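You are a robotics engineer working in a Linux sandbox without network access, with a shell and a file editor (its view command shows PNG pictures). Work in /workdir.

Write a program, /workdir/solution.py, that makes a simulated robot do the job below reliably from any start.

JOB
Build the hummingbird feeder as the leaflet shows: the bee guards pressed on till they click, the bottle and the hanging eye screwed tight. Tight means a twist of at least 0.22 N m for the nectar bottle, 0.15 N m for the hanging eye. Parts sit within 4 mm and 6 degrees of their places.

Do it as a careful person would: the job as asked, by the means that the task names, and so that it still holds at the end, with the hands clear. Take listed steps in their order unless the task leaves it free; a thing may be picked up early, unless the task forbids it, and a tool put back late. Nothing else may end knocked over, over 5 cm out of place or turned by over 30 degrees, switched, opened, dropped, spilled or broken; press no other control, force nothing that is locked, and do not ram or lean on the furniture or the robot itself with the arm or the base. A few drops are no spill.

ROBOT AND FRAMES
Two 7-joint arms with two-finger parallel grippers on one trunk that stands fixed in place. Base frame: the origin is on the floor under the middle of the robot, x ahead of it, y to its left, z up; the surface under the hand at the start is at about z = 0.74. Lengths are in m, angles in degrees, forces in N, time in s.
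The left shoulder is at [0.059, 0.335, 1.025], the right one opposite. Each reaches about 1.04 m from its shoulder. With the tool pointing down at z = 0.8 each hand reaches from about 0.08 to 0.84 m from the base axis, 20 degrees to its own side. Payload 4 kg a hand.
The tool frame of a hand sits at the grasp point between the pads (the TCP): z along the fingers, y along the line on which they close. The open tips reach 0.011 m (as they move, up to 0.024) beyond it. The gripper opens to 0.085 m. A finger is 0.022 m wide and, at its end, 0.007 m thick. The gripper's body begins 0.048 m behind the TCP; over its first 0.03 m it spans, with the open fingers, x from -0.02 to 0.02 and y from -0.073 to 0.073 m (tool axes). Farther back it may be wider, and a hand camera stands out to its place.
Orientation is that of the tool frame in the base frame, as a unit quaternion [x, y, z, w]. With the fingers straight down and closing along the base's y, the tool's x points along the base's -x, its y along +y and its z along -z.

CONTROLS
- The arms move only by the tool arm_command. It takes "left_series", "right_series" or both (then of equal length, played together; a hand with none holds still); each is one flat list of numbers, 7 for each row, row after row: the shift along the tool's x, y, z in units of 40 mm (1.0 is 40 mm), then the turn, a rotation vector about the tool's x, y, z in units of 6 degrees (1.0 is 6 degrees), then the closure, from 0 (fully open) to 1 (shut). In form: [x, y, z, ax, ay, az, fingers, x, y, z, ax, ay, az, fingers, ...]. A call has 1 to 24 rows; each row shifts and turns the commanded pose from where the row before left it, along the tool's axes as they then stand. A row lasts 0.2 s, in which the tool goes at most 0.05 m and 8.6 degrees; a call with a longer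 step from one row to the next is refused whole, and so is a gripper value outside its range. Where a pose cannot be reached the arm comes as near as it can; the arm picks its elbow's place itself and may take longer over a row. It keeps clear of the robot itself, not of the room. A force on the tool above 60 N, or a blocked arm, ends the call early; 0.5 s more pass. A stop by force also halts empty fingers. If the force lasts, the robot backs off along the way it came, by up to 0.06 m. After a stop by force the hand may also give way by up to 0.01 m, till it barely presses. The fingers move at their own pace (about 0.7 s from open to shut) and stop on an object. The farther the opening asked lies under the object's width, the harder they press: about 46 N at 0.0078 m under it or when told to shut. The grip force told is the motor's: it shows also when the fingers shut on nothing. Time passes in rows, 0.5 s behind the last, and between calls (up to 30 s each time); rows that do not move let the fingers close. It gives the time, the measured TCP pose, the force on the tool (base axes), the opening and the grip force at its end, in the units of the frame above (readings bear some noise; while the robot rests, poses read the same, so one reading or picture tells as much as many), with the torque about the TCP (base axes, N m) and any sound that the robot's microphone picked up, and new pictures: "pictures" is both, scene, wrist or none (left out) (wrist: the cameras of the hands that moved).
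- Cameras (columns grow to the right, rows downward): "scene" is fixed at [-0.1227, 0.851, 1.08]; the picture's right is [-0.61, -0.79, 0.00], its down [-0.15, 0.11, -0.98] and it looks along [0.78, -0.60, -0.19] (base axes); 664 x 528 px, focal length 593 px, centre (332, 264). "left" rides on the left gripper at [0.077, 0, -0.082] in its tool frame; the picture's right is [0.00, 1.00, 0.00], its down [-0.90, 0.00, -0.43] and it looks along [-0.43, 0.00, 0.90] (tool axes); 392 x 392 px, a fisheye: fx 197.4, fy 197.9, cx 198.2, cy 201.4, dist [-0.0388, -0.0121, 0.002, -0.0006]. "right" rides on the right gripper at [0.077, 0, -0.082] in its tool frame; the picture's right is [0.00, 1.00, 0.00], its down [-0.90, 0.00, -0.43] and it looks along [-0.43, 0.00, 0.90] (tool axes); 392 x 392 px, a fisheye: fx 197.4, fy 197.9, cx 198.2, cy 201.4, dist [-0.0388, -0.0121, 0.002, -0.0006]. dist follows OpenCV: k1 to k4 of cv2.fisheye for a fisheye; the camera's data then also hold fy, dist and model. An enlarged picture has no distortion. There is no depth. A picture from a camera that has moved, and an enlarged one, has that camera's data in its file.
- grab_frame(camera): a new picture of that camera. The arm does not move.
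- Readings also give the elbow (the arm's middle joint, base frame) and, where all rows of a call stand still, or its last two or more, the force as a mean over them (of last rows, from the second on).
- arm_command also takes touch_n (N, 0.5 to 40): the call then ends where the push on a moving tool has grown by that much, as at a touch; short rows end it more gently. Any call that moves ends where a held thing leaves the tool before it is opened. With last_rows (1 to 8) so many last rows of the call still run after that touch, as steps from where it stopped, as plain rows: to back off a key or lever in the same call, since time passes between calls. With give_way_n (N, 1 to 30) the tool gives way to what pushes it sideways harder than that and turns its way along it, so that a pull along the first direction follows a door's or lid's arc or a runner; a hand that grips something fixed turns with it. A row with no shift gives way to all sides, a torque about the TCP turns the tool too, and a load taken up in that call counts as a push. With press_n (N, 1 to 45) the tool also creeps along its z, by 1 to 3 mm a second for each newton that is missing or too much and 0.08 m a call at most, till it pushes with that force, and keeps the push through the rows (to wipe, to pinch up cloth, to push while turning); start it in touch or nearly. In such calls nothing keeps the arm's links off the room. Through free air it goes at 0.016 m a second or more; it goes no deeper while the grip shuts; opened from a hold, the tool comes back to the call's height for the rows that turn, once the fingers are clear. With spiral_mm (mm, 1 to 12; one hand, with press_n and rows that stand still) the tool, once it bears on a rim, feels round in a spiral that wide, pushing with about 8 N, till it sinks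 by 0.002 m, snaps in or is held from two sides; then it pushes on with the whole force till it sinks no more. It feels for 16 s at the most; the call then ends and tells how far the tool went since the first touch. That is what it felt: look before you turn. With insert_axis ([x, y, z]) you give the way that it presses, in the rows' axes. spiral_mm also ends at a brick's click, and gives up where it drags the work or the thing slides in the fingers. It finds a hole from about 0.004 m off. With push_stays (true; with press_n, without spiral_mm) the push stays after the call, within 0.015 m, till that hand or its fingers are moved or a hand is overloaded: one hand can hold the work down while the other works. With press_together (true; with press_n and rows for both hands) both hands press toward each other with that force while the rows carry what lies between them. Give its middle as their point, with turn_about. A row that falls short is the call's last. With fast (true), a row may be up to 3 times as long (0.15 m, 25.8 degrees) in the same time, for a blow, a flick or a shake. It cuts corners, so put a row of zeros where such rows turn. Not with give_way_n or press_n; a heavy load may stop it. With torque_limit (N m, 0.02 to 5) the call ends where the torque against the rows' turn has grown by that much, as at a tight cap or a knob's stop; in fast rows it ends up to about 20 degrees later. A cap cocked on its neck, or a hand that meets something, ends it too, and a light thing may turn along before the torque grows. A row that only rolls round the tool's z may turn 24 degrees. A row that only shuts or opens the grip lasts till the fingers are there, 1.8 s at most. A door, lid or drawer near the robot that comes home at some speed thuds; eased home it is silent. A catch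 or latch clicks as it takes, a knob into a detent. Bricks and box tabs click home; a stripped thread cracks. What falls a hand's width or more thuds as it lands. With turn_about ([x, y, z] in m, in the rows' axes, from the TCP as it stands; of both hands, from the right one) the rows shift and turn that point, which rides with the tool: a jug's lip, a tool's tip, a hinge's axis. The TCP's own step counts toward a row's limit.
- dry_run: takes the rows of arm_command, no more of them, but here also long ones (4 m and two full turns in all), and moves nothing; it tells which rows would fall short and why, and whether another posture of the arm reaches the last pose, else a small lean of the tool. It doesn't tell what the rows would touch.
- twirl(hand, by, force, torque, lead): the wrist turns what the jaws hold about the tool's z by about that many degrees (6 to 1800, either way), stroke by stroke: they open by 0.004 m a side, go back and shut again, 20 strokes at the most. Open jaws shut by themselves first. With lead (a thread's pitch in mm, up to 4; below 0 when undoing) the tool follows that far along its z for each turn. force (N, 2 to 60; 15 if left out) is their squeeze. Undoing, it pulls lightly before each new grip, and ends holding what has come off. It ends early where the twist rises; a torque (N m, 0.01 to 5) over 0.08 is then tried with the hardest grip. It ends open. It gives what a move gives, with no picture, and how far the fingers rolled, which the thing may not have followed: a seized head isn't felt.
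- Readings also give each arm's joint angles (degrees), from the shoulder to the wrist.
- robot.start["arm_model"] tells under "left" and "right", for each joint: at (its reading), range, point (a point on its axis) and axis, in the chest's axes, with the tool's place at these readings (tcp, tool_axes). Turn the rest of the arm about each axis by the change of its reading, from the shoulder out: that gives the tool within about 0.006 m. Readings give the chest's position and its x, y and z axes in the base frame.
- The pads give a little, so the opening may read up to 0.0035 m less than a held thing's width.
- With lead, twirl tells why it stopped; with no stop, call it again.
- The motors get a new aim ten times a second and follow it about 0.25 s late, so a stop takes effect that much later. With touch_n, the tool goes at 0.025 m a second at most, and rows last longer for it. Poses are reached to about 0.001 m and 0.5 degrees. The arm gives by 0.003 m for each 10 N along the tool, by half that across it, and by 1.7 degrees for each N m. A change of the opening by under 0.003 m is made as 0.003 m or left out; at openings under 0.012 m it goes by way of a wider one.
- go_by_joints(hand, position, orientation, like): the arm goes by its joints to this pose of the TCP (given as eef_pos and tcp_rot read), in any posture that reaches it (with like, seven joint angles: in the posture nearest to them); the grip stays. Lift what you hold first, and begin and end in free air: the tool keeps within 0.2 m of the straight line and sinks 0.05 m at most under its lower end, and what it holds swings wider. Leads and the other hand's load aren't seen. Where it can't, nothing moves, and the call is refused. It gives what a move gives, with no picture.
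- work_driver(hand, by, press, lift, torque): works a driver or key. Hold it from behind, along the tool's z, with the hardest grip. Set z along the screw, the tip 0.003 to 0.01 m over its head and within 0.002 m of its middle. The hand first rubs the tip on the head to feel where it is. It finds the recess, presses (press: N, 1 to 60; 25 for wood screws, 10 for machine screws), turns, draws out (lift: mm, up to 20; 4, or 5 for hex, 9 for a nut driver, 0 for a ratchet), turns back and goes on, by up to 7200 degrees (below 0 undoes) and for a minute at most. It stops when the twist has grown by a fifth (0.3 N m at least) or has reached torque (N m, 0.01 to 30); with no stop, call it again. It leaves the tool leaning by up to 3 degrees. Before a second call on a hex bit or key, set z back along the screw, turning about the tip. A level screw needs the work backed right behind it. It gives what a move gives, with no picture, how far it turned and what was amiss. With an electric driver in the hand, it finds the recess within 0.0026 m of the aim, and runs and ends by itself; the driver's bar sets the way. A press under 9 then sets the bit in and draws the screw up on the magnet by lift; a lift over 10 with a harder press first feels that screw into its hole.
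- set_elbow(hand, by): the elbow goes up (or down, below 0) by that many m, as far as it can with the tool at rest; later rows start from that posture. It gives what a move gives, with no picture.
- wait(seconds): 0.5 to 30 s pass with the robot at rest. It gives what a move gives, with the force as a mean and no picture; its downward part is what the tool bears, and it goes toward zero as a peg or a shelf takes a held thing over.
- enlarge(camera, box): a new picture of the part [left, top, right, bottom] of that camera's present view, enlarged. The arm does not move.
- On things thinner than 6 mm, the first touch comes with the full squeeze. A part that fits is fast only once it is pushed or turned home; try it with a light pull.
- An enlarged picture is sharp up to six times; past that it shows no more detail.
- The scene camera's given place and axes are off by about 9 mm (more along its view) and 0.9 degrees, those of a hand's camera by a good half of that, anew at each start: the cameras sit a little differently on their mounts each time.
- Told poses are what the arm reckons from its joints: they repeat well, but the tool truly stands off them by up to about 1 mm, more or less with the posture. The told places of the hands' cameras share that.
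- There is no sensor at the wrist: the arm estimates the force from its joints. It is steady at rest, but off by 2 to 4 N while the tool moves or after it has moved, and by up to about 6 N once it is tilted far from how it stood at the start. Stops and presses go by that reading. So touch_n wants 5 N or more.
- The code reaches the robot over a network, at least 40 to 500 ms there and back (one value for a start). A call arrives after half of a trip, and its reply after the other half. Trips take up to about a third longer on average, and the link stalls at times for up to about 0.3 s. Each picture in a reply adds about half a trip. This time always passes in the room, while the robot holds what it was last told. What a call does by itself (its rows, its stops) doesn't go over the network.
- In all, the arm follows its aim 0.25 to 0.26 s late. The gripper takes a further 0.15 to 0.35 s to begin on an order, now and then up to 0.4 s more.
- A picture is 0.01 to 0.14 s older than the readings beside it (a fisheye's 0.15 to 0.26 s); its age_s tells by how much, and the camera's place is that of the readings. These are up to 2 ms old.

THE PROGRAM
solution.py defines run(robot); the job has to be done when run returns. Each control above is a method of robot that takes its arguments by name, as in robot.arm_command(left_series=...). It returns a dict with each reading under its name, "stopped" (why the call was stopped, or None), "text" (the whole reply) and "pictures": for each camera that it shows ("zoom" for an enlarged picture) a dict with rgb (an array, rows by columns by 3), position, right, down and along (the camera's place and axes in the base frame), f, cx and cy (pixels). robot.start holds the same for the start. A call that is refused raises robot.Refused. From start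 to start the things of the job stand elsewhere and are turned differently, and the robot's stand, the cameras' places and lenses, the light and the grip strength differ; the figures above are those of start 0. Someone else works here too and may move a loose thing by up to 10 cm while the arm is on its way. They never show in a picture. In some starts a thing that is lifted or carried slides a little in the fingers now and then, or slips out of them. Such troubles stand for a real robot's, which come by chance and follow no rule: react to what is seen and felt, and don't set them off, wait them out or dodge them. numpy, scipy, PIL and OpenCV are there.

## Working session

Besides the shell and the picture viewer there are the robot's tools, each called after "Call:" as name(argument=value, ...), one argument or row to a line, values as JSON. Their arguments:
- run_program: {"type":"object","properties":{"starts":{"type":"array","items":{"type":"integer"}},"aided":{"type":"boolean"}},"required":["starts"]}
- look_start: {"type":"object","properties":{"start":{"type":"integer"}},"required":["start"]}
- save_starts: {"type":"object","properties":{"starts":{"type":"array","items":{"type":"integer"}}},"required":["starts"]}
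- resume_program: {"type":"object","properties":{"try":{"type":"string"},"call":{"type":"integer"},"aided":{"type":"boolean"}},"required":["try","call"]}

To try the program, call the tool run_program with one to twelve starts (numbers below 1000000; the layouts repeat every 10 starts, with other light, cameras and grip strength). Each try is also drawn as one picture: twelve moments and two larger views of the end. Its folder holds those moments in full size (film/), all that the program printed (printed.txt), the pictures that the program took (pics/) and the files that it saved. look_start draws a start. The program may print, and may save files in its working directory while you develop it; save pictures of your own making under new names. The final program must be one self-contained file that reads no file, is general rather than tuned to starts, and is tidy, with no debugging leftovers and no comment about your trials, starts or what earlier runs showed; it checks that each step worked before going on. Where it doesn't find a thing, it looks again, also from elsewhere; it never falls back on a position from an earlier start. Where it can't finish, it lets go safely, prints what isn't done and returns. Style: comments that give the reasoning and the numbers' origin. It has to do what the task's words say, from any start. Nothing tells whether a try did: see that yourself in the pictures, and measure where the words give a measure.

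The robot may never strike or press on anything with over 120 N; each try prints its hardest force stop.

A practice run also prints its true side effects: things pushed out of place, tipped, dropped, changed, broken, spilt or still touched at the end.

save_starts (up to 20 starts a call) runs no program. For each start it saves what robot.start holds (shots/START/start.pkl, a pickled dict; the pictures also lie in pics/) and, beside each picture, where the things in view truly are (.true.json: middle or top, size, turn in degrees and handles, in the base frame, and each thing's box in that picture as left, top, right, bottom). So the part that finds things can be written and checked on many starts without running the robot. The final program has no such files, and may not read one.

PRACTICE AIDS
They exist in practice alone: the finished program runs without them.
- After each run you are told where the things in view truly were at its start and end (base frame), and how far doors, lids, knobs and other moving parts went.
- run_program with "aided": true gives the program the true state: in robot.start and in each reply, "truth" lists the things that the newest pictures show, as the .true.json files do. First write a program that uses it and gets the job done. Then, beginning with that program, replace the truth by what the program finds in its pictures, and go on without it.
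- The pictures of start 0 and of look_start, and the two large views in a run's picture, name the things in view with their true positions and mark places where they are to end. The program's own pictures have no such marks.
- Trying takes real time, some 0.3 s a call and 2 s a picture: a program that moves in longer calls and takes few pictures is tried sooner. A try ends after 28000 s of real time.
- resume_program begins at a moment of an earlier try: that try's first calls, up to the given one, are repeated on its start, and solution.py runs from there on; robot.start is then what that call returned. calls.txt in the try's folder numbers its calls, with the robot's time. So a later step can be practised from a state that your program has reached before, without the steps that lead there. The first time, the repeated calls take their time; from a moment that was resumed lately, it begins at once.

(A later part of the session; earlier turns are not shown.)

```bash
cd /workdir; sed -n 331,600p src/7_job.py; cat dev/suffix.py; cat dev/ed.py dev/build.sh
```

```text
    def draw_near(self, limit):
        """Slides the feeder to within that distance of the left shoulder, where the upright hand reaches over it."""
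        arm = self.left
        if apart(self.base.pose.p, arm.shoulder) < limit:
            return
        self.make_room()
        self.travel(arm, self.plan.vantage(arm, self.base.middle, 0.22))
        self.track(arm)
        self.hold_feeder(arm, BOTTLE_KIND if self.room.mounted(BOTTLE_KIND) else BASE_KIND)
        shift = self.plan.berth(limit - 0.008) - self.base.pose.p
        arm.glide(arm.goal + shift, step=0.008)
        self.room.move_base(self.base.pose + shift)
        self.let_go(arm)
        self.track(arm)

    def hold_feeder(self, arm, kind):
        grasp = self.plan.anchor(arm, kind)
        if grasp is None:
            raise Trouble(f'the {arm.name} hand cannot get hold of the feeder')
        self.close(grasp, withdrawn(grasp.tool, kind))

    def line_up(self, grasp):
        """Holds the part just short of its seat, measures both from that one place and gives the seat's pose."""
        arm, kind = grasp.arm, grasp.part.kind
        fitting = kind.fitting
        for _ in range(3):
            goal = self.base.pose @ grasp.seat
            tool = goal @ arm.hold.inverse() + UP * (fitting.clear - fitting.seat) * MM
            start = tool + -level(tool.yaw) * fitting.short * MM
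            self.travel(arm, start)
            self.track(arm)
            if not (self.base.pose @ grasp.seat).near(goal, 0.008, 8):
                self.plan.onto_feeder(grasp, self.plan.crowding(grasp.part))
            elif arm.goal.near(start, 0.01, 10):
                break
        else:
            raise Trouble('the feeder does not stay in its place')
        held, guess = arm.pose @ arm.hold, Pose(self.base.pose(grasp.seat.p * FLAT), self.base.pose.R)
        shape = kind.face(held)
        view = arm.look(held(shape.middle), shape.radius + 0.008)
        # The wide ring may droop in the fingers; the other parts keep the height and lean at which they were taken.
        spread = [0.005, 0.005, 0.003, 3, 3, 3] if kind is RING_KIND else None
        found = fit(view, shape, held, 0.003 if kind is EYE_KIND else 0.006, spread=spread)
        if found.support < 0.35 or not arm.holds(grasp.grip):
            raise Trouble('it has slid in the fingers')
        arm.hold = arm.pose.inverse() @ found.pose
        view = arm.look(guess(fitting.spigot.middle), 0.06 if kind is RING_KIND else 0.025)
        view.hide(kind.shape, found.pose)
        spigot = fit(view, fitting.spigot, guess, 0.005 if fitting.spigot is STUD else 0.0035)
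        pose = spigot.pose if spigot.support > 0.35 else guess
        return pose @ Pose(grasp.seat.p * UP, grasp.seat.R)

    def insert(self, arm, goal, fitting):
        """Lowers the part onto that seat, and tells whether it went on."""
        def at(height):
            return goal.p * FLAT + UP * (TABLE + height * MM)

        arm.glide(*(Pose(at(height), goal.R) @ arm.hold.inverse() for height in (fitting.clear, fitting.top + 5)),
                  step=0.02)
        # A joint that reverses sticks for a moment and throws the hand off by up to 1 mm, so it is set right on the way.
        for height in (fitting.top + 3, fitting.top + 1.5):
            arm.glide(arm.goal + (at(height) - arm.pose(arm.hold.p)))
        end = arm.goal + -UP * (arm.pose(arm.hold.p) - at(fitting.entered - 10))[2]
        return arm.feel(end, 0.01, fitting.pace * MM)

    def put_on(self, kind):
        """Fetches a part and sets it on its seat. The left hand still holds it."""
        grasp = self.fetch(kind)
        arm, part = grasp.arm, grasp.part
        for nudge in self.NUDGES:
            goal = self.line_up(grasp) + aim(arm.goal.yaw) @ [*nudge, 0] * MM
            self.link.sounds = ''
            if self.insert(arm, goal, kind.fitting):
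                part.seat, part.pose = grasp.seat, self.base.pose @ grasp.seat
                return part
            arm.glide(arm.goal + UP * 0.01)
        raise Trouble('it does not go on')

    def check(self, part):
        """Looks whether the part sits in its place. If not, it counts as loose again."""
        arm, kind = self.left, part.kind
        self.track(arm)
        view = arm.look(part.middle, kind.shape.radius + 0.012)
        found = fit(view, kind.shape, part.pose, 0.005, range(-36, 36, 6) if kind.shape.period else (0,))
        if found.support > 0.35 and found.pose.near(part.pose, 0.004, 4):
            part.done = True
            return
        part.seat, part.sharpness = None, 0
        if found.support > 0.35:
            part.pose = found.pose
        raise Trouble('it does not sit right')

    def press(self, arm, limit):
        """Pushes down, giving way sideways, until something clicks or the push reaches the limit in N."""
        for depth in [0.01] + [0.004] * 12:
            force = arm.read('wrist_force')
            if 'snap' in self.link.sounds or force[2] > limit:
                break
            arm.push(force * FLAT * 0.3 * MM * (force[2] > 10) - UP * depth)
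        arm.relax()
        return 'snap' in self.link.sounds

    def touch_down(self, point, opening):
        """Brings the left fingertips, that far apart, down on what lies at the point; tells the height they stop at."""
        arm = self.left
        tools = [pads_at(point + UP * 0.003, arm.heading(point), tilt, 0.003, opening) for tilt in (0, 10, 20, 30)]
        tool = next((tool for tool in tools if arm.strain(tool, tool + UP * 0.04) < 0.8), tools[-1])
        arm.asked = opening
        self.travel(arm, tool + UP * 0.025)
        arm.grip(opening)
        arm.feel(tool + -UP * 0.004, 0.007)
        return arm.pose.p[2] - tool.p[2]

    def fit_ring(self):
        ring = self.room.one(RING_KIND)
        if ring is None or ring.seat is None:
            self.make_room()
            ring = self.put_on(RING_KIND)
            self.let_go(self.left)
        # From now on the ring shows where the feeder is, so its place on the base is measured with care.
        self.travel(self.left, self.plan.vantage(self.left, self.base.middle, 0.22))
        self.track(self.left)
        view = self.left.look(self.base.middle, RING_RADIUS + 0.005)
        rim, posts = fit(view, RING, ring.pose, 0.004), fit(view, POSTS, self.base.pose, 0.004, range(-36, 36, 3))
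        if min(rim.support, posts.support) < 0.35:
            raise Trouble('the ring and the posts are not seen clearly')
        self.base.pose, ring.pose, ring.seat = posts.pose, rim.pose, posts.pose.inverse() @ rim.pose
        if abs(nearest(ring.seat.yaw, 0, 72)) > 3.5:
            ring.seat = None
            raise Trouble('its spokes are not in line with the posts')
        ring.done = True

    def fit_gasket(self):
        if not self.room.mounted(GASKET_KIND):
            self.draw_near(0.65)
            self.put_on(GASKET_KIND)
            self.let_go(self.left)
        # It was let go at the top of the neck and may have caught on the thread; fingers astride the neck push it home.
        gasket = self.room.one(GASKET_KIND)
        self.track(self.left)
        if self.touch_down(gasket.pose(UP * 0.006), 0.033) > 0.003:
            self.press(self.left, 15)
        self.left.glide(self.left.goal + UP * 0.05)
        self.check(gasket)

    def fit_flower(self):
        flower = next((part for part in self.room.mounted(FLOWER_KIND) if not part.done), None)
        if flower is None:
            flower = self.put_on(FLOWER_KIND)
            self.let_go(self.left)
        self.check(flower)

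    def fit_guard(self):
        arm = self.left
        guard = next((part for part in self.room.mounted(GUARD_KIND) if not part.done), None)
        if guard is None:
            guard = self.put_on(GUARD_KIND)
            guard.done = self.press(arm, 44)   # more would slide it through the fingers
            self.let_go(arm)
        if not guard.done:
            self.travel(arm, self.plan.vantage(arm, guard.middle, 0.18))
            self.check(guard)
            guard.done, self.link.sounds = False, ''
            self.touch_down(guard.pose(UP * 0.016), 0)
            guard.done = self.press(arm, 50)   # the arm stops itself at 60 N
            arm.glide(arm.goal + UP * 0.03)
        if not guard.done:
            raise Trouble('it does not click')

    def fit_moat(self):
        if not self.room.mounted(MOAT_KIND):
            self.put_on(MOAT_KIND)
            self.let_go(self.left)
        self.check(self.room.one(MOAT_KIND))

    def fit_bottle(self):
        self.screw_on(BOTTLE_KIND)

    def fit_eye(self):
        self.screw_on(EYE_KIND)

    def screw_on(self, kind):
        self.draw_near(0.666)
        if not self.room.mounted(kind):
            self.put_on(kind)
        elif not self.take(self.room.mounted(kind), self.plan.in_place):
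            raise Trouble('it cannot be taken hold of again')
        part = self.left.load
        self.run_down(part)
        self.hold_feeder(self.right, THREADS[kind].anchor)
        self.tighten(part)
        height = (self.left.pose(self.left.hold.p)[2] - TABLE) / MM
        part.done = height < kind.fitting.seat + 3
        part.seat = Pose(part.seat.p, self.base.pose.R.T @ spin(UP * (self.left.pose @ self.left.hold).yaw))
        self.room.move_base(self.base.pose)
        self.let_go(self.left)
        self.let_go(self.right)
        if not part.done:
            raise Trouble('it is tight, but not down on its seat')

    def regrip(self, part):
        """Takes a new hold half a turn back, and bears on the thread with a few N."""
        arm = self.left
        arm.push(UP * (arm.pose.p - arm.goal.p)[2])
        held = arm.pose @ arm.hold
        arm.grip(part.kind.fitting.release * MM)
        arm.roll(-180)
        arm.grip(0)
        if not arm.holds(arm.grasp.grip):
            raise Trouble('the fingers missed it')
        arm.hold = arm.pose.inverse() @ held
        arm.push(-UP * 0.003)

    def run_down(self, part):
        """Screws the part on with one hand until it seats, which shows by the light feeder turning along."""
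        arm, thread = self.left, THREADS[part.kind]
        arm.push(-UP * 0.003)
        while part.wound < thread.angle - 61:
            if arm.twist > 70:
                self.regrip(part)
            by = min(thread.angle - 60 - part.wound, 100 - arm.twist)
            arm.roll(by, thread.pitch)
            part.wound += by
        # The rest goes slowly: a jerk would turn the loose ring and flowers on the base.
        self.locate(arm)
        for _ in range(18):
            if arm.twist > 80:
                self.regrip(part)
            before = self.base.pose.yaw
            arm.roll(30, thread.pitch, 6)
            part.wound += 30
            if self.locate(arm) and nearest(self.base.pose.yaw - before, 0, 72) < -8:
                if arm.twist > 50:
                    self.regrip(part)
                    self.locate(arm)
                return
        raise Trouble('its thread does not take')

    def tighten(self, part):
        """Turns on in small steps, against the right hand, until both arms feel the twist."""
        arm, holder, thread = self.left, self.right, THREADS[part.kind]

        def borne():
            lever = holder.pose.p - arm.pose.p
            return -holder.read('torque')[2] - np.cross(lever, holder.read('wrist_force'))[2]

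        zero, twists, turned = borne(), [(0, 0)] * 4, 0
        while turned < 150:
            if arm.twist > 140:
                self.regrip(part)
            step = thread.steps[int(np.mean(twists[-2:]) > 0.6 * thread.twist)]
            arm.roll(step, thread.pitch)
            turned += step
            twists.append((arm.read('torque')[2], borne() - zero))
            turning, holding = np.mean(twists[-4:], axis=0)
            if turning > thread.twist and (holding > 0.7 * thread.twist or turning > 1.5 * thread.twist):
                return
        raise Trouble('it does not get tight')


def run(robot):
    job = Job(robot)
    undone = job.build()
    for arm in (job.right, job.left):
        with suppress(Trouble):
            job.park(arm)
    print('Not done: ' + ', '.join(kind.name for kind in undone) if undone else 'The feeder is built.')


# ======================= development logging (not part of the final program)
import sys as _sys, pickle as _pickle, traceback as _tb, time as _time
_LOG = open('log.txt', 'w')
_REC = open('fits.pkl', 'wb')
_S = dict(n=0, truth=[], clock=0, cpu=_time.process_time())
def _say(*a): print(*a, file=_LOG, flush=True)
def _chain(skip=2):
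    names = [f.name for f in _tb.extract_stack()[:-skip]]
    names = names[names.index('build') + 1:] if 'build' in names else names[-3:]
    return '>'.join(n for n in names if n not in ('play', 'call', '_call', '<listcomp>', '_fit', 'picture', '_wrapped'))
def _f(x, k=1, d=1): return ','.join(f'{v * k:.{d}f}' for v in np.ravel(x))
_ocall = Link.call
def _call(self, control, **a):
    cpu = _time.process_time() - _S['cpu']
    try:
        r = _ocall(self, control, **a)
    except Trouble as e:
        _say('REFUSED', _chain(), e); raise
    _S['n'] += 1
    if r.get('truth'): _S['truth'] = r['truth']
    slow = f' cpu={cpu:.1f}' if cpu > 1 else ''
    if 'clock' in r:
        h = a.get('hand') or ('left' if 'left_series' in a else 'right'); o = 'left' if h == 'right' else 'right'
        _S['clock'] = r['clock']
        extra = [l[:110] for l in r['text'].split('\n') if not l.startswith(('clock', 'left_', 'right_', 'chest')) and 'joints allow' not in l and 'stops so far' not in l and 'as much as was asked' not in l]
        R = Rotation.from_quat(r[h + '_tcp_rot']).as_matrix()
        other = f" | oF={_f(r[o + '_wrist_force'])} oT={_f(r[o + '_torque'], 1, 2)} ow={r[o + '_opening'] * 1e3:.1f}" if r[o + '_finger_force'] > 4 else ''
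        _say(f"#{_S['n']} [{r['clock']:.0f}] {_chain()} {h[0]} n={len(a.get(h + '_series', [])) // 7} p={_f(r[h + '_eef_pos'], 1e3)} yaw={azimuth(R[:, 0]):.0f} tilt={np.degrees(np.arctan2(R[2, 0], -R[2, 2])):.1f} F={_f(r[h + '_wrist_force'])} T={_f(r[h + '_torque'], 1, 2)} w={r[h + '_opening'] * 1e3:.1f} gf={r[h + '_finger_force']:.0f} q={_f(r[h + '_joint angles'], 1, 0)}{other}{slow}",
             'TOUCH' if r['stopped'] and 'as much as' in r['stopped'] else '', extra or '')
    elif control == 'dry_run':
        if 'fall short' in r['text']: _say(f"#{_S['n']} {_chain()} DRY {r['text'][:260]!r}")
    elif slow: _say(f"#{_S['n']} {_chain()} {control}{slow}")
    for p in r.get('pictures', {}).values():
        p['n'] = _S['n']; p['truth'] = r.get('truth')
    _S['cpu'] = _time.process_time()
    return r
Link.call = _call
_NAMES = {id(v): k for k, v in list(globals().items()) if isinstance(v, Shape)}
_TRUE = {'BASE': 'feeder base', 'POSTS': 'feeder base', 'NECK': 'feeder base', 'STUD': 'nectar bottle', 'RING': 'perch ring', 'GASKET': 'gasket', 'FLOWER': 'feeder flower', 'GUARD': 'bee guard', 'CAP': 'nectar bottle', 'BOTTLE': 'nectar bottle', 'MOAT': 'ant moat', 'EYE': 'hanging eye'}
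def _near(name, point, truth):
    T = [t for t in truth or [] if t['name'] == name]
    return min(T, key=lambda t: apart(t['centre'], point)) if T else None
_ofit = fit
def _fit(view, shape, guess, reach, *a, **k):
    f = _ofit(view, shape, guess, reach, *a, **k)
    ch = _chain()
    name = _NAMES[id(shape)]
    _pickle.dump(dict(n=view.picture.get('n'), chain=ch, shape=name, guess=(guess.p, guess.R), pose=(f.pose.p, f.pose.R), reach=reach, args=a, kw=k, support=f.support, seen=f.seen,
                      tool=(view.tool.p, view.tool.R), opening=view.opening, eye=view.eye, axes=view.axes, hidden=np.packbits(view.hidden > 0) if 'recognise' not in ch else None, truth=view.picture.get('truth') if 'recognise' not in ch else None), _REC)
    if 'recognise' not in ch:
        _REC.flush()
        c = f.pose(shape.middle); t = _near(_TRUE.get(name), c, view.picture.get('truth'))
        tr = f" TRUE d={_f(c - t['centre'], 1e3)} z={t['centre'][2]} tilt={t['tilt']} dyaw={nearest(f.pose.yaw - t['yaw'] + 18, 0, 72):.0f}" if t else ''
        _say(f"   fit@{view.picture.get('n')} {ch.split('>')[-1]} {name} s={f.support:.2f} n={f.seen} c={_f(c, 1e3)} lean={f.pose.lean:.0f} yaw={f.pose.yaw:.1f} moved={_f(f.pose.p - guess.p, 1e3)}{' fish' if view.lens is not None else ''}{tr}")
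    return f
fit = _fit
def _wrap(cls, name, after):
    old = getattr(cls, name)
    def _wrapped(self, *a, **k):
        r = old(self, *a, **k); after(self, r, *a); return r
    setattr(cls, name, _wrapped)
def _parts(room): return ' '.join(f"{p.kind.name.split()[-1][:3]}({_f(p.middle[:2], 1e3, 0)}{'' if p.pose.lean < 20 else '/%.0f' % p.pose.lean}{'' if p.floor < TABLE + 0.005 else '^'})" for p in room.loose())
_wrap(Hands, 'calibrate', lambda s, r, arm: _say('   MOUNT', arm.name, _f(arm.mount * [1e3, 1e3, 1e3, 1, 1, 1], 1, 2)))
_wrap(Hands, 'survey', lambda s, r: _say('   PARTS', len(s.room.parts), _parts(s.room)))
_wrap(Hands, 'recover', lambda s, r: _say('   PARTS', len(s.room.parts), _parts(s.room)))
_wrap(Planner, 'choose', lambda s, g, *a: g and _say(f"   plan {g.arm.name[0]} {g.part.kind.name} at {_f(g.part.middle, 1e3, 0)} style={g.style[:3]} side={g.tool.yaw:.0f} cost={g.cost:.2f} -> {'seat' if g.seat else 'table'} {_f(g.goal.p, 1e3, 0) if g.goal else ''}"))
_oprint = print
def print(*a, **k):
    _oprint(*a, **k)
    if 'file' not in k: _oprint(f"!!! [{_S['clock']:.0f}]", *a, file=_LOG, flush=True)
def _state(job):
    P = lambda x: None if x is None else (x.p, x.R)
    return dict(parts=[(p.kind.name, P(p.pose), p.sharpness, P(p.seat), p.wound, p.done) for p in job.room.parts], wood=np.packbits(job.room.wood), paper=np.packbits(job.room.paper),
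                arms={a.name: (a.mount, a.asked, P(a.goal)) for a in (job.left, job.right)})
def _step(name):
    old = getattr(Job, name)
    def step(self):
        _say(f"=== {name} after call {_S['n']} at {_S['clock']:.0f} s")
        _pickle.dump(_state(self), open(f"state_{_S['n']:04d}_{name}.pkl", 'wb'))
        return old(self)
    step.__name__ = name
    setattr(Job, name, step)
for _n in ('fit_ring', 'fit_gasket', 'fit_flower', 'fit_guard', 'fit_bottle', 'fit_moat', 'fit_eye'): _step(_n)
_orun = run
def run(robot):
    try:
        _orun(robot)
    except Exception:
        _say(_tb.format_exc()); raise
    finally:
        _REC.flush()
def sub(f,a,b,n=1):
    import glob
    f=glob.glob(f'/workdir/src/{f}_*.py')[0] if isinstance(f,int) else f
    s=open(f).read();assert s.count(a)>=1,(f,a);assert n==0 or s.count(a)==1,('many',a);open(f,'w').write(s.replace(a,b))
#!/bin/bash
cd /workdir; cat src/[1-7]_*.py > solution.py; [ "$1" != final ] && cat dev/suffix.py $2 >> solution.py; python3 -m py_compile solution.py && wc -l solution.py
```

```bash
cd /workdir; ls runs | tail -12; cat dev/lg.sh; for s in 50 51 52 53 54 55 56 57; do echo "--- $s"; grep -h '^!!!' runs/012*_$s/log.txt 2>/dev/null || ls -d runs/012*; done
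```

```text
011_start46
011_start47
011_start48
011_start49
012_start50
012_start51
012_start52
012_start53
012_start54
012_start55
012_start56
012_start57
#!/bin/bash
# lg.sh run start from to : log lines between call numbers
awk -v a=$3 -v b=$4 '{ if (match($0,/^#[0-9]+/)) n=substr($0,2,RLENGTH-1)+0; else if (match($0,/fit@[0-9]+/)) n=substr($0,RSTART+4,RLENGTH-4)+0; if (n>=a && n<=b) print }' /workdir/runs/$1_start$2/log.txt | sed -E 's/ q=[-0-9,]+//; s/fit_[a-z]+>//; s/step>//; s/put_on>//; s/screw_on>//; s/fetch>//; s/>travel>go>glide/>GO/; s/ T=[-0-9.]+,[-0-9.]+,/ Tz=/; s/ oT=[-0-9.]+,[-0-9.]+,/ oTz=/' | cut -c1-${5:-200}
--- 50
runs/012_start50
runs/012_start51
runs/012_start52
runs/012_start53
runs/012_start54
runs/012_start55
runs/012_start56
runs/012_start57
--- 51
runs/012_start50
runs/012_start51
runs/012_start52
runs/012_start53
runs/012_start54
runs/012_start55
runs/012_start56
runs/012_start57
--- 52
runs/012_start50
runs/012_start51
runs/012_start52
runs/012_start53
runs/012_start54
runs/012_start55
runs/012_start56
runs/012_start57
--- 53
runs/012_start50
runs/012_start51
runs/012_start52
runs/012_start53
runs/012_start54
runs/012_start55
runs/012_start56
runs/012_start57
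--- 54
runs/012_start50
runs/012_start51
runs/012_start52
runs/012_start53
runs/012_start54
runs/012_start55
runs/012_start56
runs/012_start57
--- 55
runs/012_start50
runs/012_start51
runs/012_start52
runs/012_start53
runs/012_start54
runs/012_start55
runs/012_start56
runs/012_start57
--- 56
runs/012_start50
runs/012_start51
runs/012_start52
runs/012_start53
runs/012_start54
runs/012_start55
runs/012_start56
runs/012_start57
--- 57
runs/012_start50
runs/012_start51
runs/012_start52
runs/012_start53
runs/012_start54
runs/012_start55
runs/012_start56
runs/012_start57
```

```bash
cd /workdir; cat dev/rf.py dev/t_ring.py dev/st.py dev/mk.sh; wc -l dev/*.py
```

```text
"""Replay tools for the fits of real runs."""
import sys,glob,json,pickle,os,time
from PIL import Image
exec(''.join(open(f).read() for f in sorted(glob.glob('/workdir/src/[1234]_*.py'))))
def records(run,start):
    out=[]
    with open(f'/workdir/runs/{run}_start{start}/fits.pkl','rb') as f:
        while True:
            try: r=pickle.load(f)
            except Exception: break
            r['dir']=f'/workdir/runs/{run}_start{start}';r['start']=start;out.append(r)
    return out
@lru_cache
def index(d):
    calls=[int(l.split()[0]) for l in open(d+'/calls.txt') if l.split()[-1] in ('enlarge','grab_frame')]
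    files=sorted((x for x in glob.glob(d+'/pics/*.png') if '/000_' not in x),key=lambda x:int(os.path.basename(x).split('_')[0]))
    assert len(calls)==len(files),(len(calls),len(files))
    return dict(zip(calls,files))
def picture(d,n):
    f=index(d)[n]
    j=json.load(open(f[:-4]+'.json'));j['rgb']=np.array(Image.open(f).convert('RGB'))
    for k in ('position','right','down','along'): j[k]=np.array(j[k])
    return j
def view_of(r,hidden=True):
    v=View(picture(r['dir'],r['n']),Pose(*r['tool']),r['opening'],np.zeros(6))
    v.eye,v.axes=r['eye'],r['axes']
    if hidden and r['hidden'] is not None:
        v.hidden=np.unpackbits(r['hidden'])[:v.size[0]*v.size[1]].reshape(v.size[::-1]).astype(np.uint8)
    return v
def draw(v,items,k=1.5,text=''):
    im=cv2.resize(v.picture['rgb'],None,fx=k,fy=k,interpolation=cv2.INTER_CUBIC)
    hid=cv2.resize(v.hidden,im.shape[1::-1],interpolation=cv2.INTER_NEAREST)
    cs,_=cv2.findContours(hid,cv2.RETR_LIST,cv2.CHAIN_APPROX_NONE);cv2.drawContours(im,cs,-1,(255,0,255),1)
    for shape,pose in items:
        for c in outline(v,shape,pose,4.0):
            off,w=find_edges(v,c,2.0)
            for u,o,ww in zip(c.pixels,off,w):
                col=(0,255,255) if abs(o)<1.5 and ww>0.5 else (0,0,255) if ww<0.5 else (255,128,0)
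                cv2.circle(im,tuple(int(x) for x in (u+0.5)*k*16-8),14,col,-1,cv2.LINE_AA,4)
    cv2.putText(im,text,(4,18),0,0.5,(255,255,255),1)
    return im
def sheet(ims,cols,out='/tmp/m1.png',w=None):
    w=w or max(i.shape[1] for i in ims)
    ims=[cv2.resize(i,(w,w),interpolation=cv2.INTER_AREA) for i in ims]
    while len(ims)%cols: ims.append(np.zeros_like(ims[0]))
    Image.fromarray(np.vstack([np.hstack(ims[i:i+cols]) for i in range(0,len(ims),cols)])).save(out)
TRUE={'BASE':'feeder base','POSTS':'feeder base','NECK':'feeder base','STUD':'nectar bottle','RING':'perch ring','GASKET':'gasket','FLOWER':'feeder flower','GUARD':'bee guard','CAP':'nectar bottle','BOTTLE':'nectar bottle','MOAT':'ant moat','EYE':'hanging eye'}
def true_of(r,point=None,name=None):
    T=[t for t in r['truth'] or [] if t['name']==(name or TRUE.get(r['shape']))]
    p=Pose(*r['pose']).p if point is None else point
    return min(T,key=lambda t:apart(np.array(t['centre']),p)) if T else None
if __name__=='__main__':
    # rf.py run cols w start:n[:SHAPE] ...
    ims=[];cache={}
    for a in sys.argv[4:]:
        s,n,*sh=a.split(':')
        if s not in cache: cache[s]=records(sys.argv[1],s)
        R=[r for r in cache[s] if r['n']==int(n) and (not sh or r['shape']==sh[0])]
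        if not R:
            ims.append(picture(f'/workdir/runs/{sys.argv[1]}_start{s}',int(n))['rgb']);continue
        r=max(R,key=lambda r:r['support'])
        ims.append(draw(view_of(r),[(globals()[r['shape']],Pose(*r['pose']))],text=f"{a} {r['shape']} {r['support']:.2f}"))
    sheet(ims,int(sys.argv[2]),w=int(sys.argv[3]))
import sys;sys.path.insert(0,'/workdir/dev')
from rf import *
from scipy.optimize import least_squares
def ring(p):
    r1,z1,ri,ro,za,zb,sw,sa,sb=p
    return Shape({'green': [lathe([(r1, 0), (r1, z1)], sides=48)] + hoop([(ri,za),(ro,za),(ro,zb),(ri,zb)], 40)
              + [moved(box((70, 97), (-sw, sw), (sa, sb)), UP * 72 * k) for k in range(5)]}, period=72)
R=[]
for s in range(50,58):
    rr=[r for r in records('012',s) if r['shape']=='RING' and r['hidden'] is not None and 'locate' in r['chain'] and r['seen']>380]
    R+=rr[::max(1,len(rr)//3)][:3]
V=[view_of(r) for r in R];P=[Pose(*r['pose']) for r in R]
p=np.array([72.7,14,95.5,102,3,13,4,4,10.])
for it in range(4):
    sh=ring(p);F=[fit(v,sh,q,0.002) for v,q in zip(V,P)];P=[f.pose for f in F]
    print(p.round(2),np.mean([f.support for f in F]).round(3),np.min([f.support for f in F]).round(3))
    A=[];b=[]
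    for f in F:
        e=f.edges;pts=e.points/MM;rad=np.hypot(*pts[:,:2].T);m=e.miss(f.pose)
        u=np.c_[pts[:,:2]/rad[:,None],0*rad]
        def d(vec): return (m-Edges(e.view,e.points+vec*MM,e.pixels,e.normals,e.weight).miss(f.pose))
        dr,dz=d(u),d(UP+0*u)
        hub=np.abs(rad-p[0])<0.3;i=np.abs(rad-p[2])<0.35;o=np.abs(rad-p[3])<0.35;rim=i|o;sp=~(hub|rim)
        az=np.degrees(np.arctan2(pts[:,1],pts[:,0]));a0=np.round(az/72)*72;t=np.c_[-np.sin(np.radians(a0)),np.cos(np.radians(a0)),0*az]*np.sign(az-a0)[:,None]
        J=np.c_[dr*hub,dz*hub*pts[:,2]/p[1],dr*i,dr*o,dz*rim*(pts[:,2]<8),dz*rim*(pts[:,2]>8),d(t)*sp,dz*sp*(pts[:,2]<7),dz*sp*(pts[:,2]>7)]
        w=e.weight/(1+(m/1.5)**2);A.append(J*w[:,None]);b.append(m*w)
    A=np.vstack(A);b=np.concatenate(b)
    p+=np.linalg.solve(A.T@A+np.eye(9)*3,A.T@b)
"""Loads a saved state of a real run into a Job on the mock robot."""
import sys;sys.path.insert(0,'/workdir/dev')
from mock import *
import pickle,glob
def load_state(run,start,n):
    f=glob.glob(f'/workdir/runs/{run}_start{start}/state_{n:04d}_*.pkl')[0];S=pickle.load(open(f,'rb'))
    j=Job(Mock(start%10));R=j.room;K={k.name:k for k in KINDS};P=lambda x:None if x is None else Pose(*x)
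    R.parts=[Part(K[n],P(p),sh,P(se),w,d) for n,p,sh,se,w,d in S['parts']]
    sh=R.wood.shape;R.wood=np.unpackbits(S['wood'])[:sh[0]*sh[1]].reshape(sh)>0;R.paper=np.unpackbits(S['paper'])[:sh[0]*sh[1]].reshape(sh)>0
    class V:
        smooth=np.zeros((4,4,3))
        def project(s,p): return np.zeros(p.shape[:-1]+(2,))
        def sees(s,p): return np.zeros(p.shape[:-1],bool)
        def tint(s,c): return np.zeros((4,4))
    R.chart(V())
    for a in (j.left,j.right): a.goal=P(S['arms'][a.name][2])
    return j
def top_view(j,out='/tmp/m1.png',tools=()):
    R=j.room;h=R.relief(0,R.parts);im=np.dstack([R.top*90,np.clip((h-TABLE)*2500,0,255),(h>TABLE+0.001)*120]).astype(np.uint8)
    for t in tools: im[R.cells(t)]=255
    from PIL import Image
    Image.fromarray(cv2.resize(im[::-1,::-1],None,fx=2,fy=2,interpolation=cv2.INTER_NEAREST)).save(out)
#!/bin/bash
# mk.sh trouble starts...
cd /workdir; export OMP_NUM_THREADS=1 OPENBLAS_NUM_THREADS=1; t=$1; shift
printf '%s\n' "$@" | xargs -P 2 -I{} sh -c "timeout 280 python3 dev/mock.py $t {} > /tmp/mock_{}.txt 2>&1"
for n in "$@"; do cat /tmp/mock_$n.txt | grep -v -E "mounted (flower|perch|gasket|ant)|engaged|left takes (flower|bee|gasket|perch|ant|feeder)|right takes bee guard.*0.792|hand in (gasket|feeder base)$|takes (nectar|hanging).*tilt 0 " | uniq | cut -c1-200; done
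  138 dev/core0.py
   10 dev/data.py
    4 dev/ed.py
   65 dev/exp1.py
   46 dev/exp2.py
   22 dev/exp3.py
   19 dev/exp4.py
   21 dev/exp5.py
   70 dev/exp6.py
   82 dev/exp7.py
   47 dev/explib.py
   25 dev/explib2.py
   55 dev/explib3.py
   12 dev/lg.py
   17 dev/lg2.py
  251 dev/mock.py
   45 dev/probe1.py
   12 dev/probe2.py
   63 dev/rf.py
   41 dev/shapefit.py
   22 dev/st.py
   20 dev/stats.py
   93 dev/suffix.py
   16 dev/t_cal.py
   18 dev/t_cal2.py
   22 dev/t_det.py
   17 dev/t_det2.py
   16 dev/t_fl.py
   28 dev/t_plan.py
   16 dev/t_post.py
   18 dev/t_post2.py
   28 dev/t_ring.py
   39 dev/t_sh.py
   20 dev/t_sh2.py
   15 dev/tight.py
   23 dev/vt.py
 1456 total
```

```bash
cd /workdir; for s in 50 51 52 53 54 55 56 57; do echo "--- $s"; awk '/^#[0-9]+/{n=$1} /^!!!/{print n, $0}' runs/012_start$s/log.txt | cut -c1-150; done
```

```text
--- 50
#70 !!! [111] perch ring: stopped in row 5 (left hand): the held thing left the tool; the commanded pose is now the measured one
#234 !!! [319] flower: the feeder does not stay in its place
#258 !!! [349] flower: the fingers missed the flower
#536 !!! [733] hanging eye: stopped in row 4 (right hand): the held thing left the tool; the commanded pose is now the measured one
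#673 !!! [963] The feeder is built.
--- 51
#71 !!! [108] perch ring: it has slid in the fingers
#113 !!! [158] gasket: the gasket is not where it was seen
#154 !!! [205] flower: the fingers missed the flower
#378 !!! [494] nectar bottle: a part that is in the way cannot be moved
#380 !!! [497] nectar bottle: a part that is in the way cannot be moved
#385 !!! [501] nectar bottle: a part that is in the way cannot be moved
#390 !!! [506] nectar bottle: a part that is in the way cannot be moved
#395 !!! [510] nectar bottle: a part that is in the way cannot be moved
#400 !!! [514] nectar bottle: a part that is in the way cannot be moved
#405 !!! [519] nectar bottle: a part that is in the way cannot be moved
#410 !!! [524] nectar bottle: a part that is in the way cannot be moved
#415 !!! [527] nectar bottle: a part that is in the way cannot be moved
#425 !!! [538] Not done: nectar bottle, ant moat, hanging eye
--- 52
#52 !!! [92] perch ring: the nectar bottle is not where it was seen
#61 !!! [106] perch ring: the nectar bottle is not where it was seen
#70 !!! [121] perch ring: the nectar bottle is not where it was seen
#79 !!! [134] perch ring: the nectar bottle is not where it was seen
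#88 !!! [145] perch ring: the nectar bottle is not where it was seen
#97 !!! [160] perch ring: the nectar bottle is not where it was seen
#106 !!! [174] perch ring: the nectar bottle is not where it was seen
#426 !!! [663] nectar bottle: stopped in row 5 (left hand): the held thing left the tool; the commanded pose is now the measured one
#537 !!! [854] hanging eye: the fingers missed the hanging eye
#714 !!! [1179] The feeder is built.
--- 53
#117 !!! [186] gasket: the fingers missed the gasket
#132 !!! [211] gasket: the fingers missed the gasket
#145 !!! [234] gasket: the fingers missed the gasket
#534 !!! [756] nectar bottle: it is tight, but not down on its seat
#600 !!! [848] nectar bottle: it is tight, but not down on its seat
#846 !!! [1257] The feeder is built.
--- 54
#100 !!! [143] gasket: the fingers missed the gasket
#114 !!! [160] gasket: the fingers missed the gasket
#346 !!! [412] bee guard: the feeder does not stay in its place
#419 !!! [485] bee guard: the feeder does not stay in its place
#738 !!! [946] The feeder is built.
--- 55
#96 !!! [130] gasket: the fingers missed the gasket
#111 !!! [147] gasket: the fingers missed the gasket
#517 !!! [656] nectar bottle: it is tight, but not down on its seat
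#714 !!! [972] The feeder is built.
--- 56
#51 !!! [73] perch ring: the nectar bottle is not where it was seen
#367 !!! [452] nectar bottle: the nectar bottle is not where it was seen
#375 !!! [459] nectar bottle: the nectar bottle is not where it was seen
#383 !!! [466] nectar bottle: the nectar bottle is not where it was seen
#391 !!! [473] nectar bottle: the nectar bottle is not where it was seen
#406 !!! [486] nectar bottle: the nectar bottle is not where it was seen
#665 !!! [875] The feeder is built.
--- 57
#172 !!! [272] gasket: the fingers missed the gasket
#229 !!! [347] flower: the flower is not where it was seen
#439 !!! [625] nectar bottle: the nectar bottle is not where it was seen
#447 !!! [637] nectar bottle: the nectar bottle is not where it was seen
#455 !!! [645] nectar bottle: the nectar bottle is not where it was seen
#463 !!! [655] nectar bottle: the nectar bottle is not where it was seen
#471 !!! [663] nectar bottle: the nectar bottle is not where it was seen
#479 !!! [676] nectar bottle: the nectar bottle is not where it was seen
#487 !!! [684] nectar bottle: the nectar bottle is not where it was seen
#495 !!! [694] nectar bottle: the nectar bottle is not where it was seen
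#503 !!! [705] nectar bottle: the nectar bottle is not where it was seen
#511 !!! [714] Not done: nectar bottle, ant moat, hanging eye
```

```bash
cd /workdir; dev/lg.sh 012 50 335 392 190
```

```text
   fit@335 identify GUARD s=0.94 n=174 c=496.8,54.1,747.5 lean=0 yaw=0.0 moved=-0.7,-0.7,0.0 TRUE d=-0.2,-0.9,0.5 z=0.747 tilt=0 dyaw=21
   plan l bee guard at 497,54,747 style=(28, 0, 1) side=-45 cost=0.25 -> seat 711,304,784
#336 [452] take>close>feel l n=13 p=492.4,57.6,769.7 yaw=-45 tilt=28.0 F=1.2,1.1,0.9 Tz=0.03 w=29.1 gf=0  
#337 [454] take>close>grip l n=1 p=492.4,57.8,769.8 yaw=-45 tilt=27.9 F=1.2,1.1,1.1 Tz=0.02 w=15.1 gf=42  
#339 [458] line_up>GO l n=13 p=691.6,322.6,832.9 yaw=-44 tilt=27.9 F=1.1,0.2,2.0 Tz=0.14 w=15.1 gf=42  
   fit@340 locate RING s=0.67 n=327 c=697.3,256.9,755.0 lean=0 yaw=1.1 moved=-0.3,-2.2,0.0 fish TRUE d=1.3,-1.1,0.0 z=0.755 tilt=0 dyaw=0
   fit@341 line_up GUARD s=0.68 n=218 c=695.4,317.9,810.6 lean=0 yaw=0.7 moved=-0.3,-0.6,0.0 TRUE d=-0.6,-0.1,-0.4 z=0.811 tilt=0 dyaw=21
   fit@342 line_up POST s=1.00 n=82 c=709.9,302.5,793.4 lean=0 yaw=0.4 moved=-0.7,1.0,0.0
#343 [460] insert>glide l n=4 p=706.3,306.4,828.9 yaw=-45 tilt=28.0 F=1.0,-0.5,2.3 Tz=0.08 w=15.1 gf=42  
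#344 [461] insert>glide l n=2 p=705.6,307.2,826.9 yaw=-45 tilt=28.0 F=1.0,-1.5,2.5 Tz=0.20 w=15.1 gf=42  
#345 [462] insert>glide l n=2 p=706.5,307.7,824.9 yaw=-45 tilt=28.0 F=0.7,-1.0,2.4 Tz=0.15 w=15.1 gf=42  
#346 [464] insert>feel l n=7 p=706.5,307.2,822.0 yaw=-45 tilt=28.0 F=1.0,-0.2,3.1 Tz=0.11 w=15.1 gf=42 TOUCH 
#347 [466] insert>feel l n=6 p=706.1,307.8,815.6 yaw=-45 tilt=28.0 F=-0.1,-0.4,4.1 Tz=0.19 w=15.1 gf=42 TOUCH 
#348 [467] press>push l n=1 p=707.0,307.6,815.3 yaw=-45 tilt=28.1 F=-4.8,0.6,17.7 Tz=0.18 w=15.1 gf=42  
#349 [468] press>push l n=1 p=706.5,307.6,814.4 yaw=-45 tilt=28.6 F=-2.2,0.2,21.0 Tz=0.17 w=15.1 gf=42  ['heard: snap']
#350 [469] press>relax l n=1 p=706.6,307.5,814.5 yaw=-45 tilt=28.6 F=0.3,0.3,3.8 Tz=0.07 w=15.1 gf=42  
#351 [470] let_go>relax l n=1 p=706.6,307.5,814.5 yaw=-45 tilt=28.6 F=0.4,0.4,3.3 Tz=0.08 w=15.1 gf=42  
#352 [471] let_go>grip l n=1 p=706.5,307.4,814.4 yaw=-45 tilt=28.6 F=0.2,0.3,3.0 Tz=0.07 w=25.2 gf=0  
#353 [472] let_go>glide l n=2 p=706.5,307.3,854.9 yaw=-45 tilt=28.6 F=1.1,0.6,1.9 Tz=0.08 w=25.2 gf=0  
=== fit_guard after call 353 at 472 s
   plan l bee guard at 764,-109,747 style=(36, 0, 0) side=-30 cost=0.87 -> seat 659,285,784
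#355 [476] take>GO l n=12 p=756.7,-106.9,828.0 yaw=-30 tilt=35.9 F=0.8,-1.0,2.8 Tz=0.21 w=30.0 gf=0  
   fit@357 identify GUARD s=0.99 n=168 c=763.1,-110.7,747.5 lean=0 yaw=0.0 moved=-0.8,-1.2,0.0 TRUE d=0.1,-0.7,0.5 z=0.747 tilt=0 dyaw=-18
   plan l bee guard at 763,-111,747 style=(36, 0, 0) side=-30 cost=0.47 -> seat 659,285,784
#358 [481] take>close>feel l n=13 p=756.8,-105.1,768.4 yaw=-30 tilt=36.0 F=1.5,0.2,3.9 Tz=0.17 w=30.0 gf=0  
#359 [482] take>close>grip l n=1 p=756.9,-104.9,768.4 yaw=-30 tilt=36.0 F=1.6,0.2,3.9 Tz=0.17 w=15.1 gf=42  
#361 [486] line_up>GO l n=15 p=629.4,293.6,830.2 yaw=-15 tilt=36.0 F=1.1,0.2,3.1 Tz=0.25 w=15.7 gf=42  
   fit@362 locate RING s=0.43 n=408 c=697.9,258.3,755.0 lean=0 yaw=1.2 moved=0.6,1.4,0.0 TRUE d=0.9,0.3,0.0 z=0.755 tilt=0 dyaw=0
#364 [490] line_up>track>go>glide l n=6 p=664.2,261.9,959.8 yaw=-7 tilt=25.1 F=2.0,-0.3,1.6 Tz=0.15 w=15.7 gf=42  
   fit@365 locate RING s=0.99 n=181 c=697.5,259.0,755.0 lean=0 yaw=1.4 moved=0.2,2.1,0.0 TRUE d=0.5,1.0,0.0 z=0.755 tilt=0 dyaw=0
   fit@366 locate RING s=0.59 n=492 c=697.3,258.5,755.0 lean=0 yaw=1.3 moved=-0.3,-0.5,0.0 TRUE d=0.3,0.5,0.0 z=0.755 tilt=0 dyaw=0
#368 [494] line_up>GO l n=7 p=630.3,294.5,831.4 yaw=-15 tilt=36.1 F=1.4,0.3,2.8 Tz=-0.01 w=15.7 gf=42  
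   fit@369 locate RING s=0.45 n=413 c=697.8,258.5,755.0 lean=0 yaw=1.2 moved=0.5,-0.0,0.0 TRUE d=0.8,0.5,0.0 z=0.755 tilt=0 dyaw=0
#371 [497] line_up>track>go>glide l n=6 p=664.5,262.7,958.7 yaw=-7 tilt=24.9 F=1.2,0.5,2.4 Tz=0.14 w=15.1 gf=42  
   fit@372 locate RING s=0.98 n=180 c=697.4,258.6,755.0 lean=0 yaw=1.3 moved=0.1,0.1,0.0 TRUE d=0.4,0.6,0.0 z=0.755 tilt=0 dyaw=0
   fit@373 locate RING s=0.59 n=490 c=697.3,258.1,755.0 lean=0 yaw=1.3 moved=-0.1,-0.4,0.0 TRUE d=0.3,0.1,0.0 z=0.755 tilt=0 dyaw=0
#375 [501] line_up>GO l n=7 p=630.0,293.2,831.9 yaw=-15 tilt=36.1 F=1.2,1.1,2.8 Tz=0.07 w=15.1 gf=42  
   fit@376 locate RING s=0.49 n=413 c=697.4,258.6,755.0 lean=0 yaw=1.2 moved=0.2,0.4,0.0 TRUE d=0.4,0.6,0.0 z=0.755 tilt=0 dyaw=0
   fit@377 line_up GUARD s=0.87 n=216 c=636.2,291.3,811.0 lean=0 yaw=15.4 moved=-1.9,0.1,0.0 TRUE d=-0.8,-0.7,-3.0 z=0.814 tilt=3 dyaw=-23
   fit@378 line_up POST s=1.00 n=83 c=659.2,285.6,793.4 lean=0 yaw=0.5 moved=-0.2,-0.6,0.0
#379 [504] insert>glide l n=4 p=653.1,287.5,827.5 yaw=-14 tilt=35.8 F=1.7,-0.3,2.0 Tz=0.10 w=15.1 gf=41  
#380 [505] insert>glide l n=2 p=653.4,288.0,824.9 yaw=-14 tilt=35.8 F=1.6,-0.5,1.8 Tz=0.10 w=15.1 gf=42  
#381 [506] insert>glide l n=2 p=652.4,287.3,823.5 yaw=-15 tilt=35.8 F=2.2,0.0,2.1 Tz=0.15 w=15.1 gf=42  
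#382 [508] insert>feel l n=7 p=653.3,287.8,811.5 yaw=-14 tilt=35.8 F=1.1,0.0,3.8 Tz=-0.02 w=15.1 gf=42 TOUCH 
#383 [509] press>push l n=1 p=653.1,287.6,810.7 yaw=-15 tilt=36.5 F=-2.0,1.4,17.6 Tz=0.10 w=15.1 gf=42  
#384 [510] press>push l n=1 p=653.1,287.9,809.7 yaw=-15 tilt=36.5 F=-3.2,1.2,21.4 Tz=0.10 w=15.1 gf=42  ['heard: snap']
#385 [511] press>relax l n=1 p=653.1,287.8,809.8 yaw=-15 tilt=36.5 F=2.3,0.6,5.5 Tz=0.20 w=15.1 gf=42  
#386 [512] let_go>relax l n=1 p=653.1,287.7,809.8 yaw=-15 tilt=36.5 F=1.9,0.8,5.4 Tz=0.19 w=15.1 gf=42  
#387 [513] let_go>grip l n=1 p=653.4,288.1,809.6 yaw=-15 tilt=36.5 F=1.2,0.5,3.4 Tz=0.23 w=25.2 gf=0  
#388 [514] let_go>glide l n=2 p=652.8,288.0,850.2 yaw=-15 tilt=36.6 F=1.1,-0.3,3.5 Tz=0.07 w=25.2 gf=0  
=== fit_guard after call 388 at 514 s
   plan l bee guard at 511,224,747 style=(20, 0, 1) side=15 cost=0.95 -> seat 660,232,784
#390 [518] take>GO l n=7 p=505.5,222.2,829.5 yaw=15 tilt=19.8 F=2.1,1.1,0.6 Tz=0.21 w=30.0 gf=0  
   fit@392 identify GUARD s=0.95 n=182 c=510.4,223.9,747.5 lean=0 yaw=0.0 moved=-0.5,-0.1,0.0 TRUE d=-0.6,-0.1,0.5 z=0.747 tilt=0 dyaw=30
   plan l bee guard at 510,224,747 style=(20, 0, 1) side=15 cost=0.55 -> seat 660,232,784
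```

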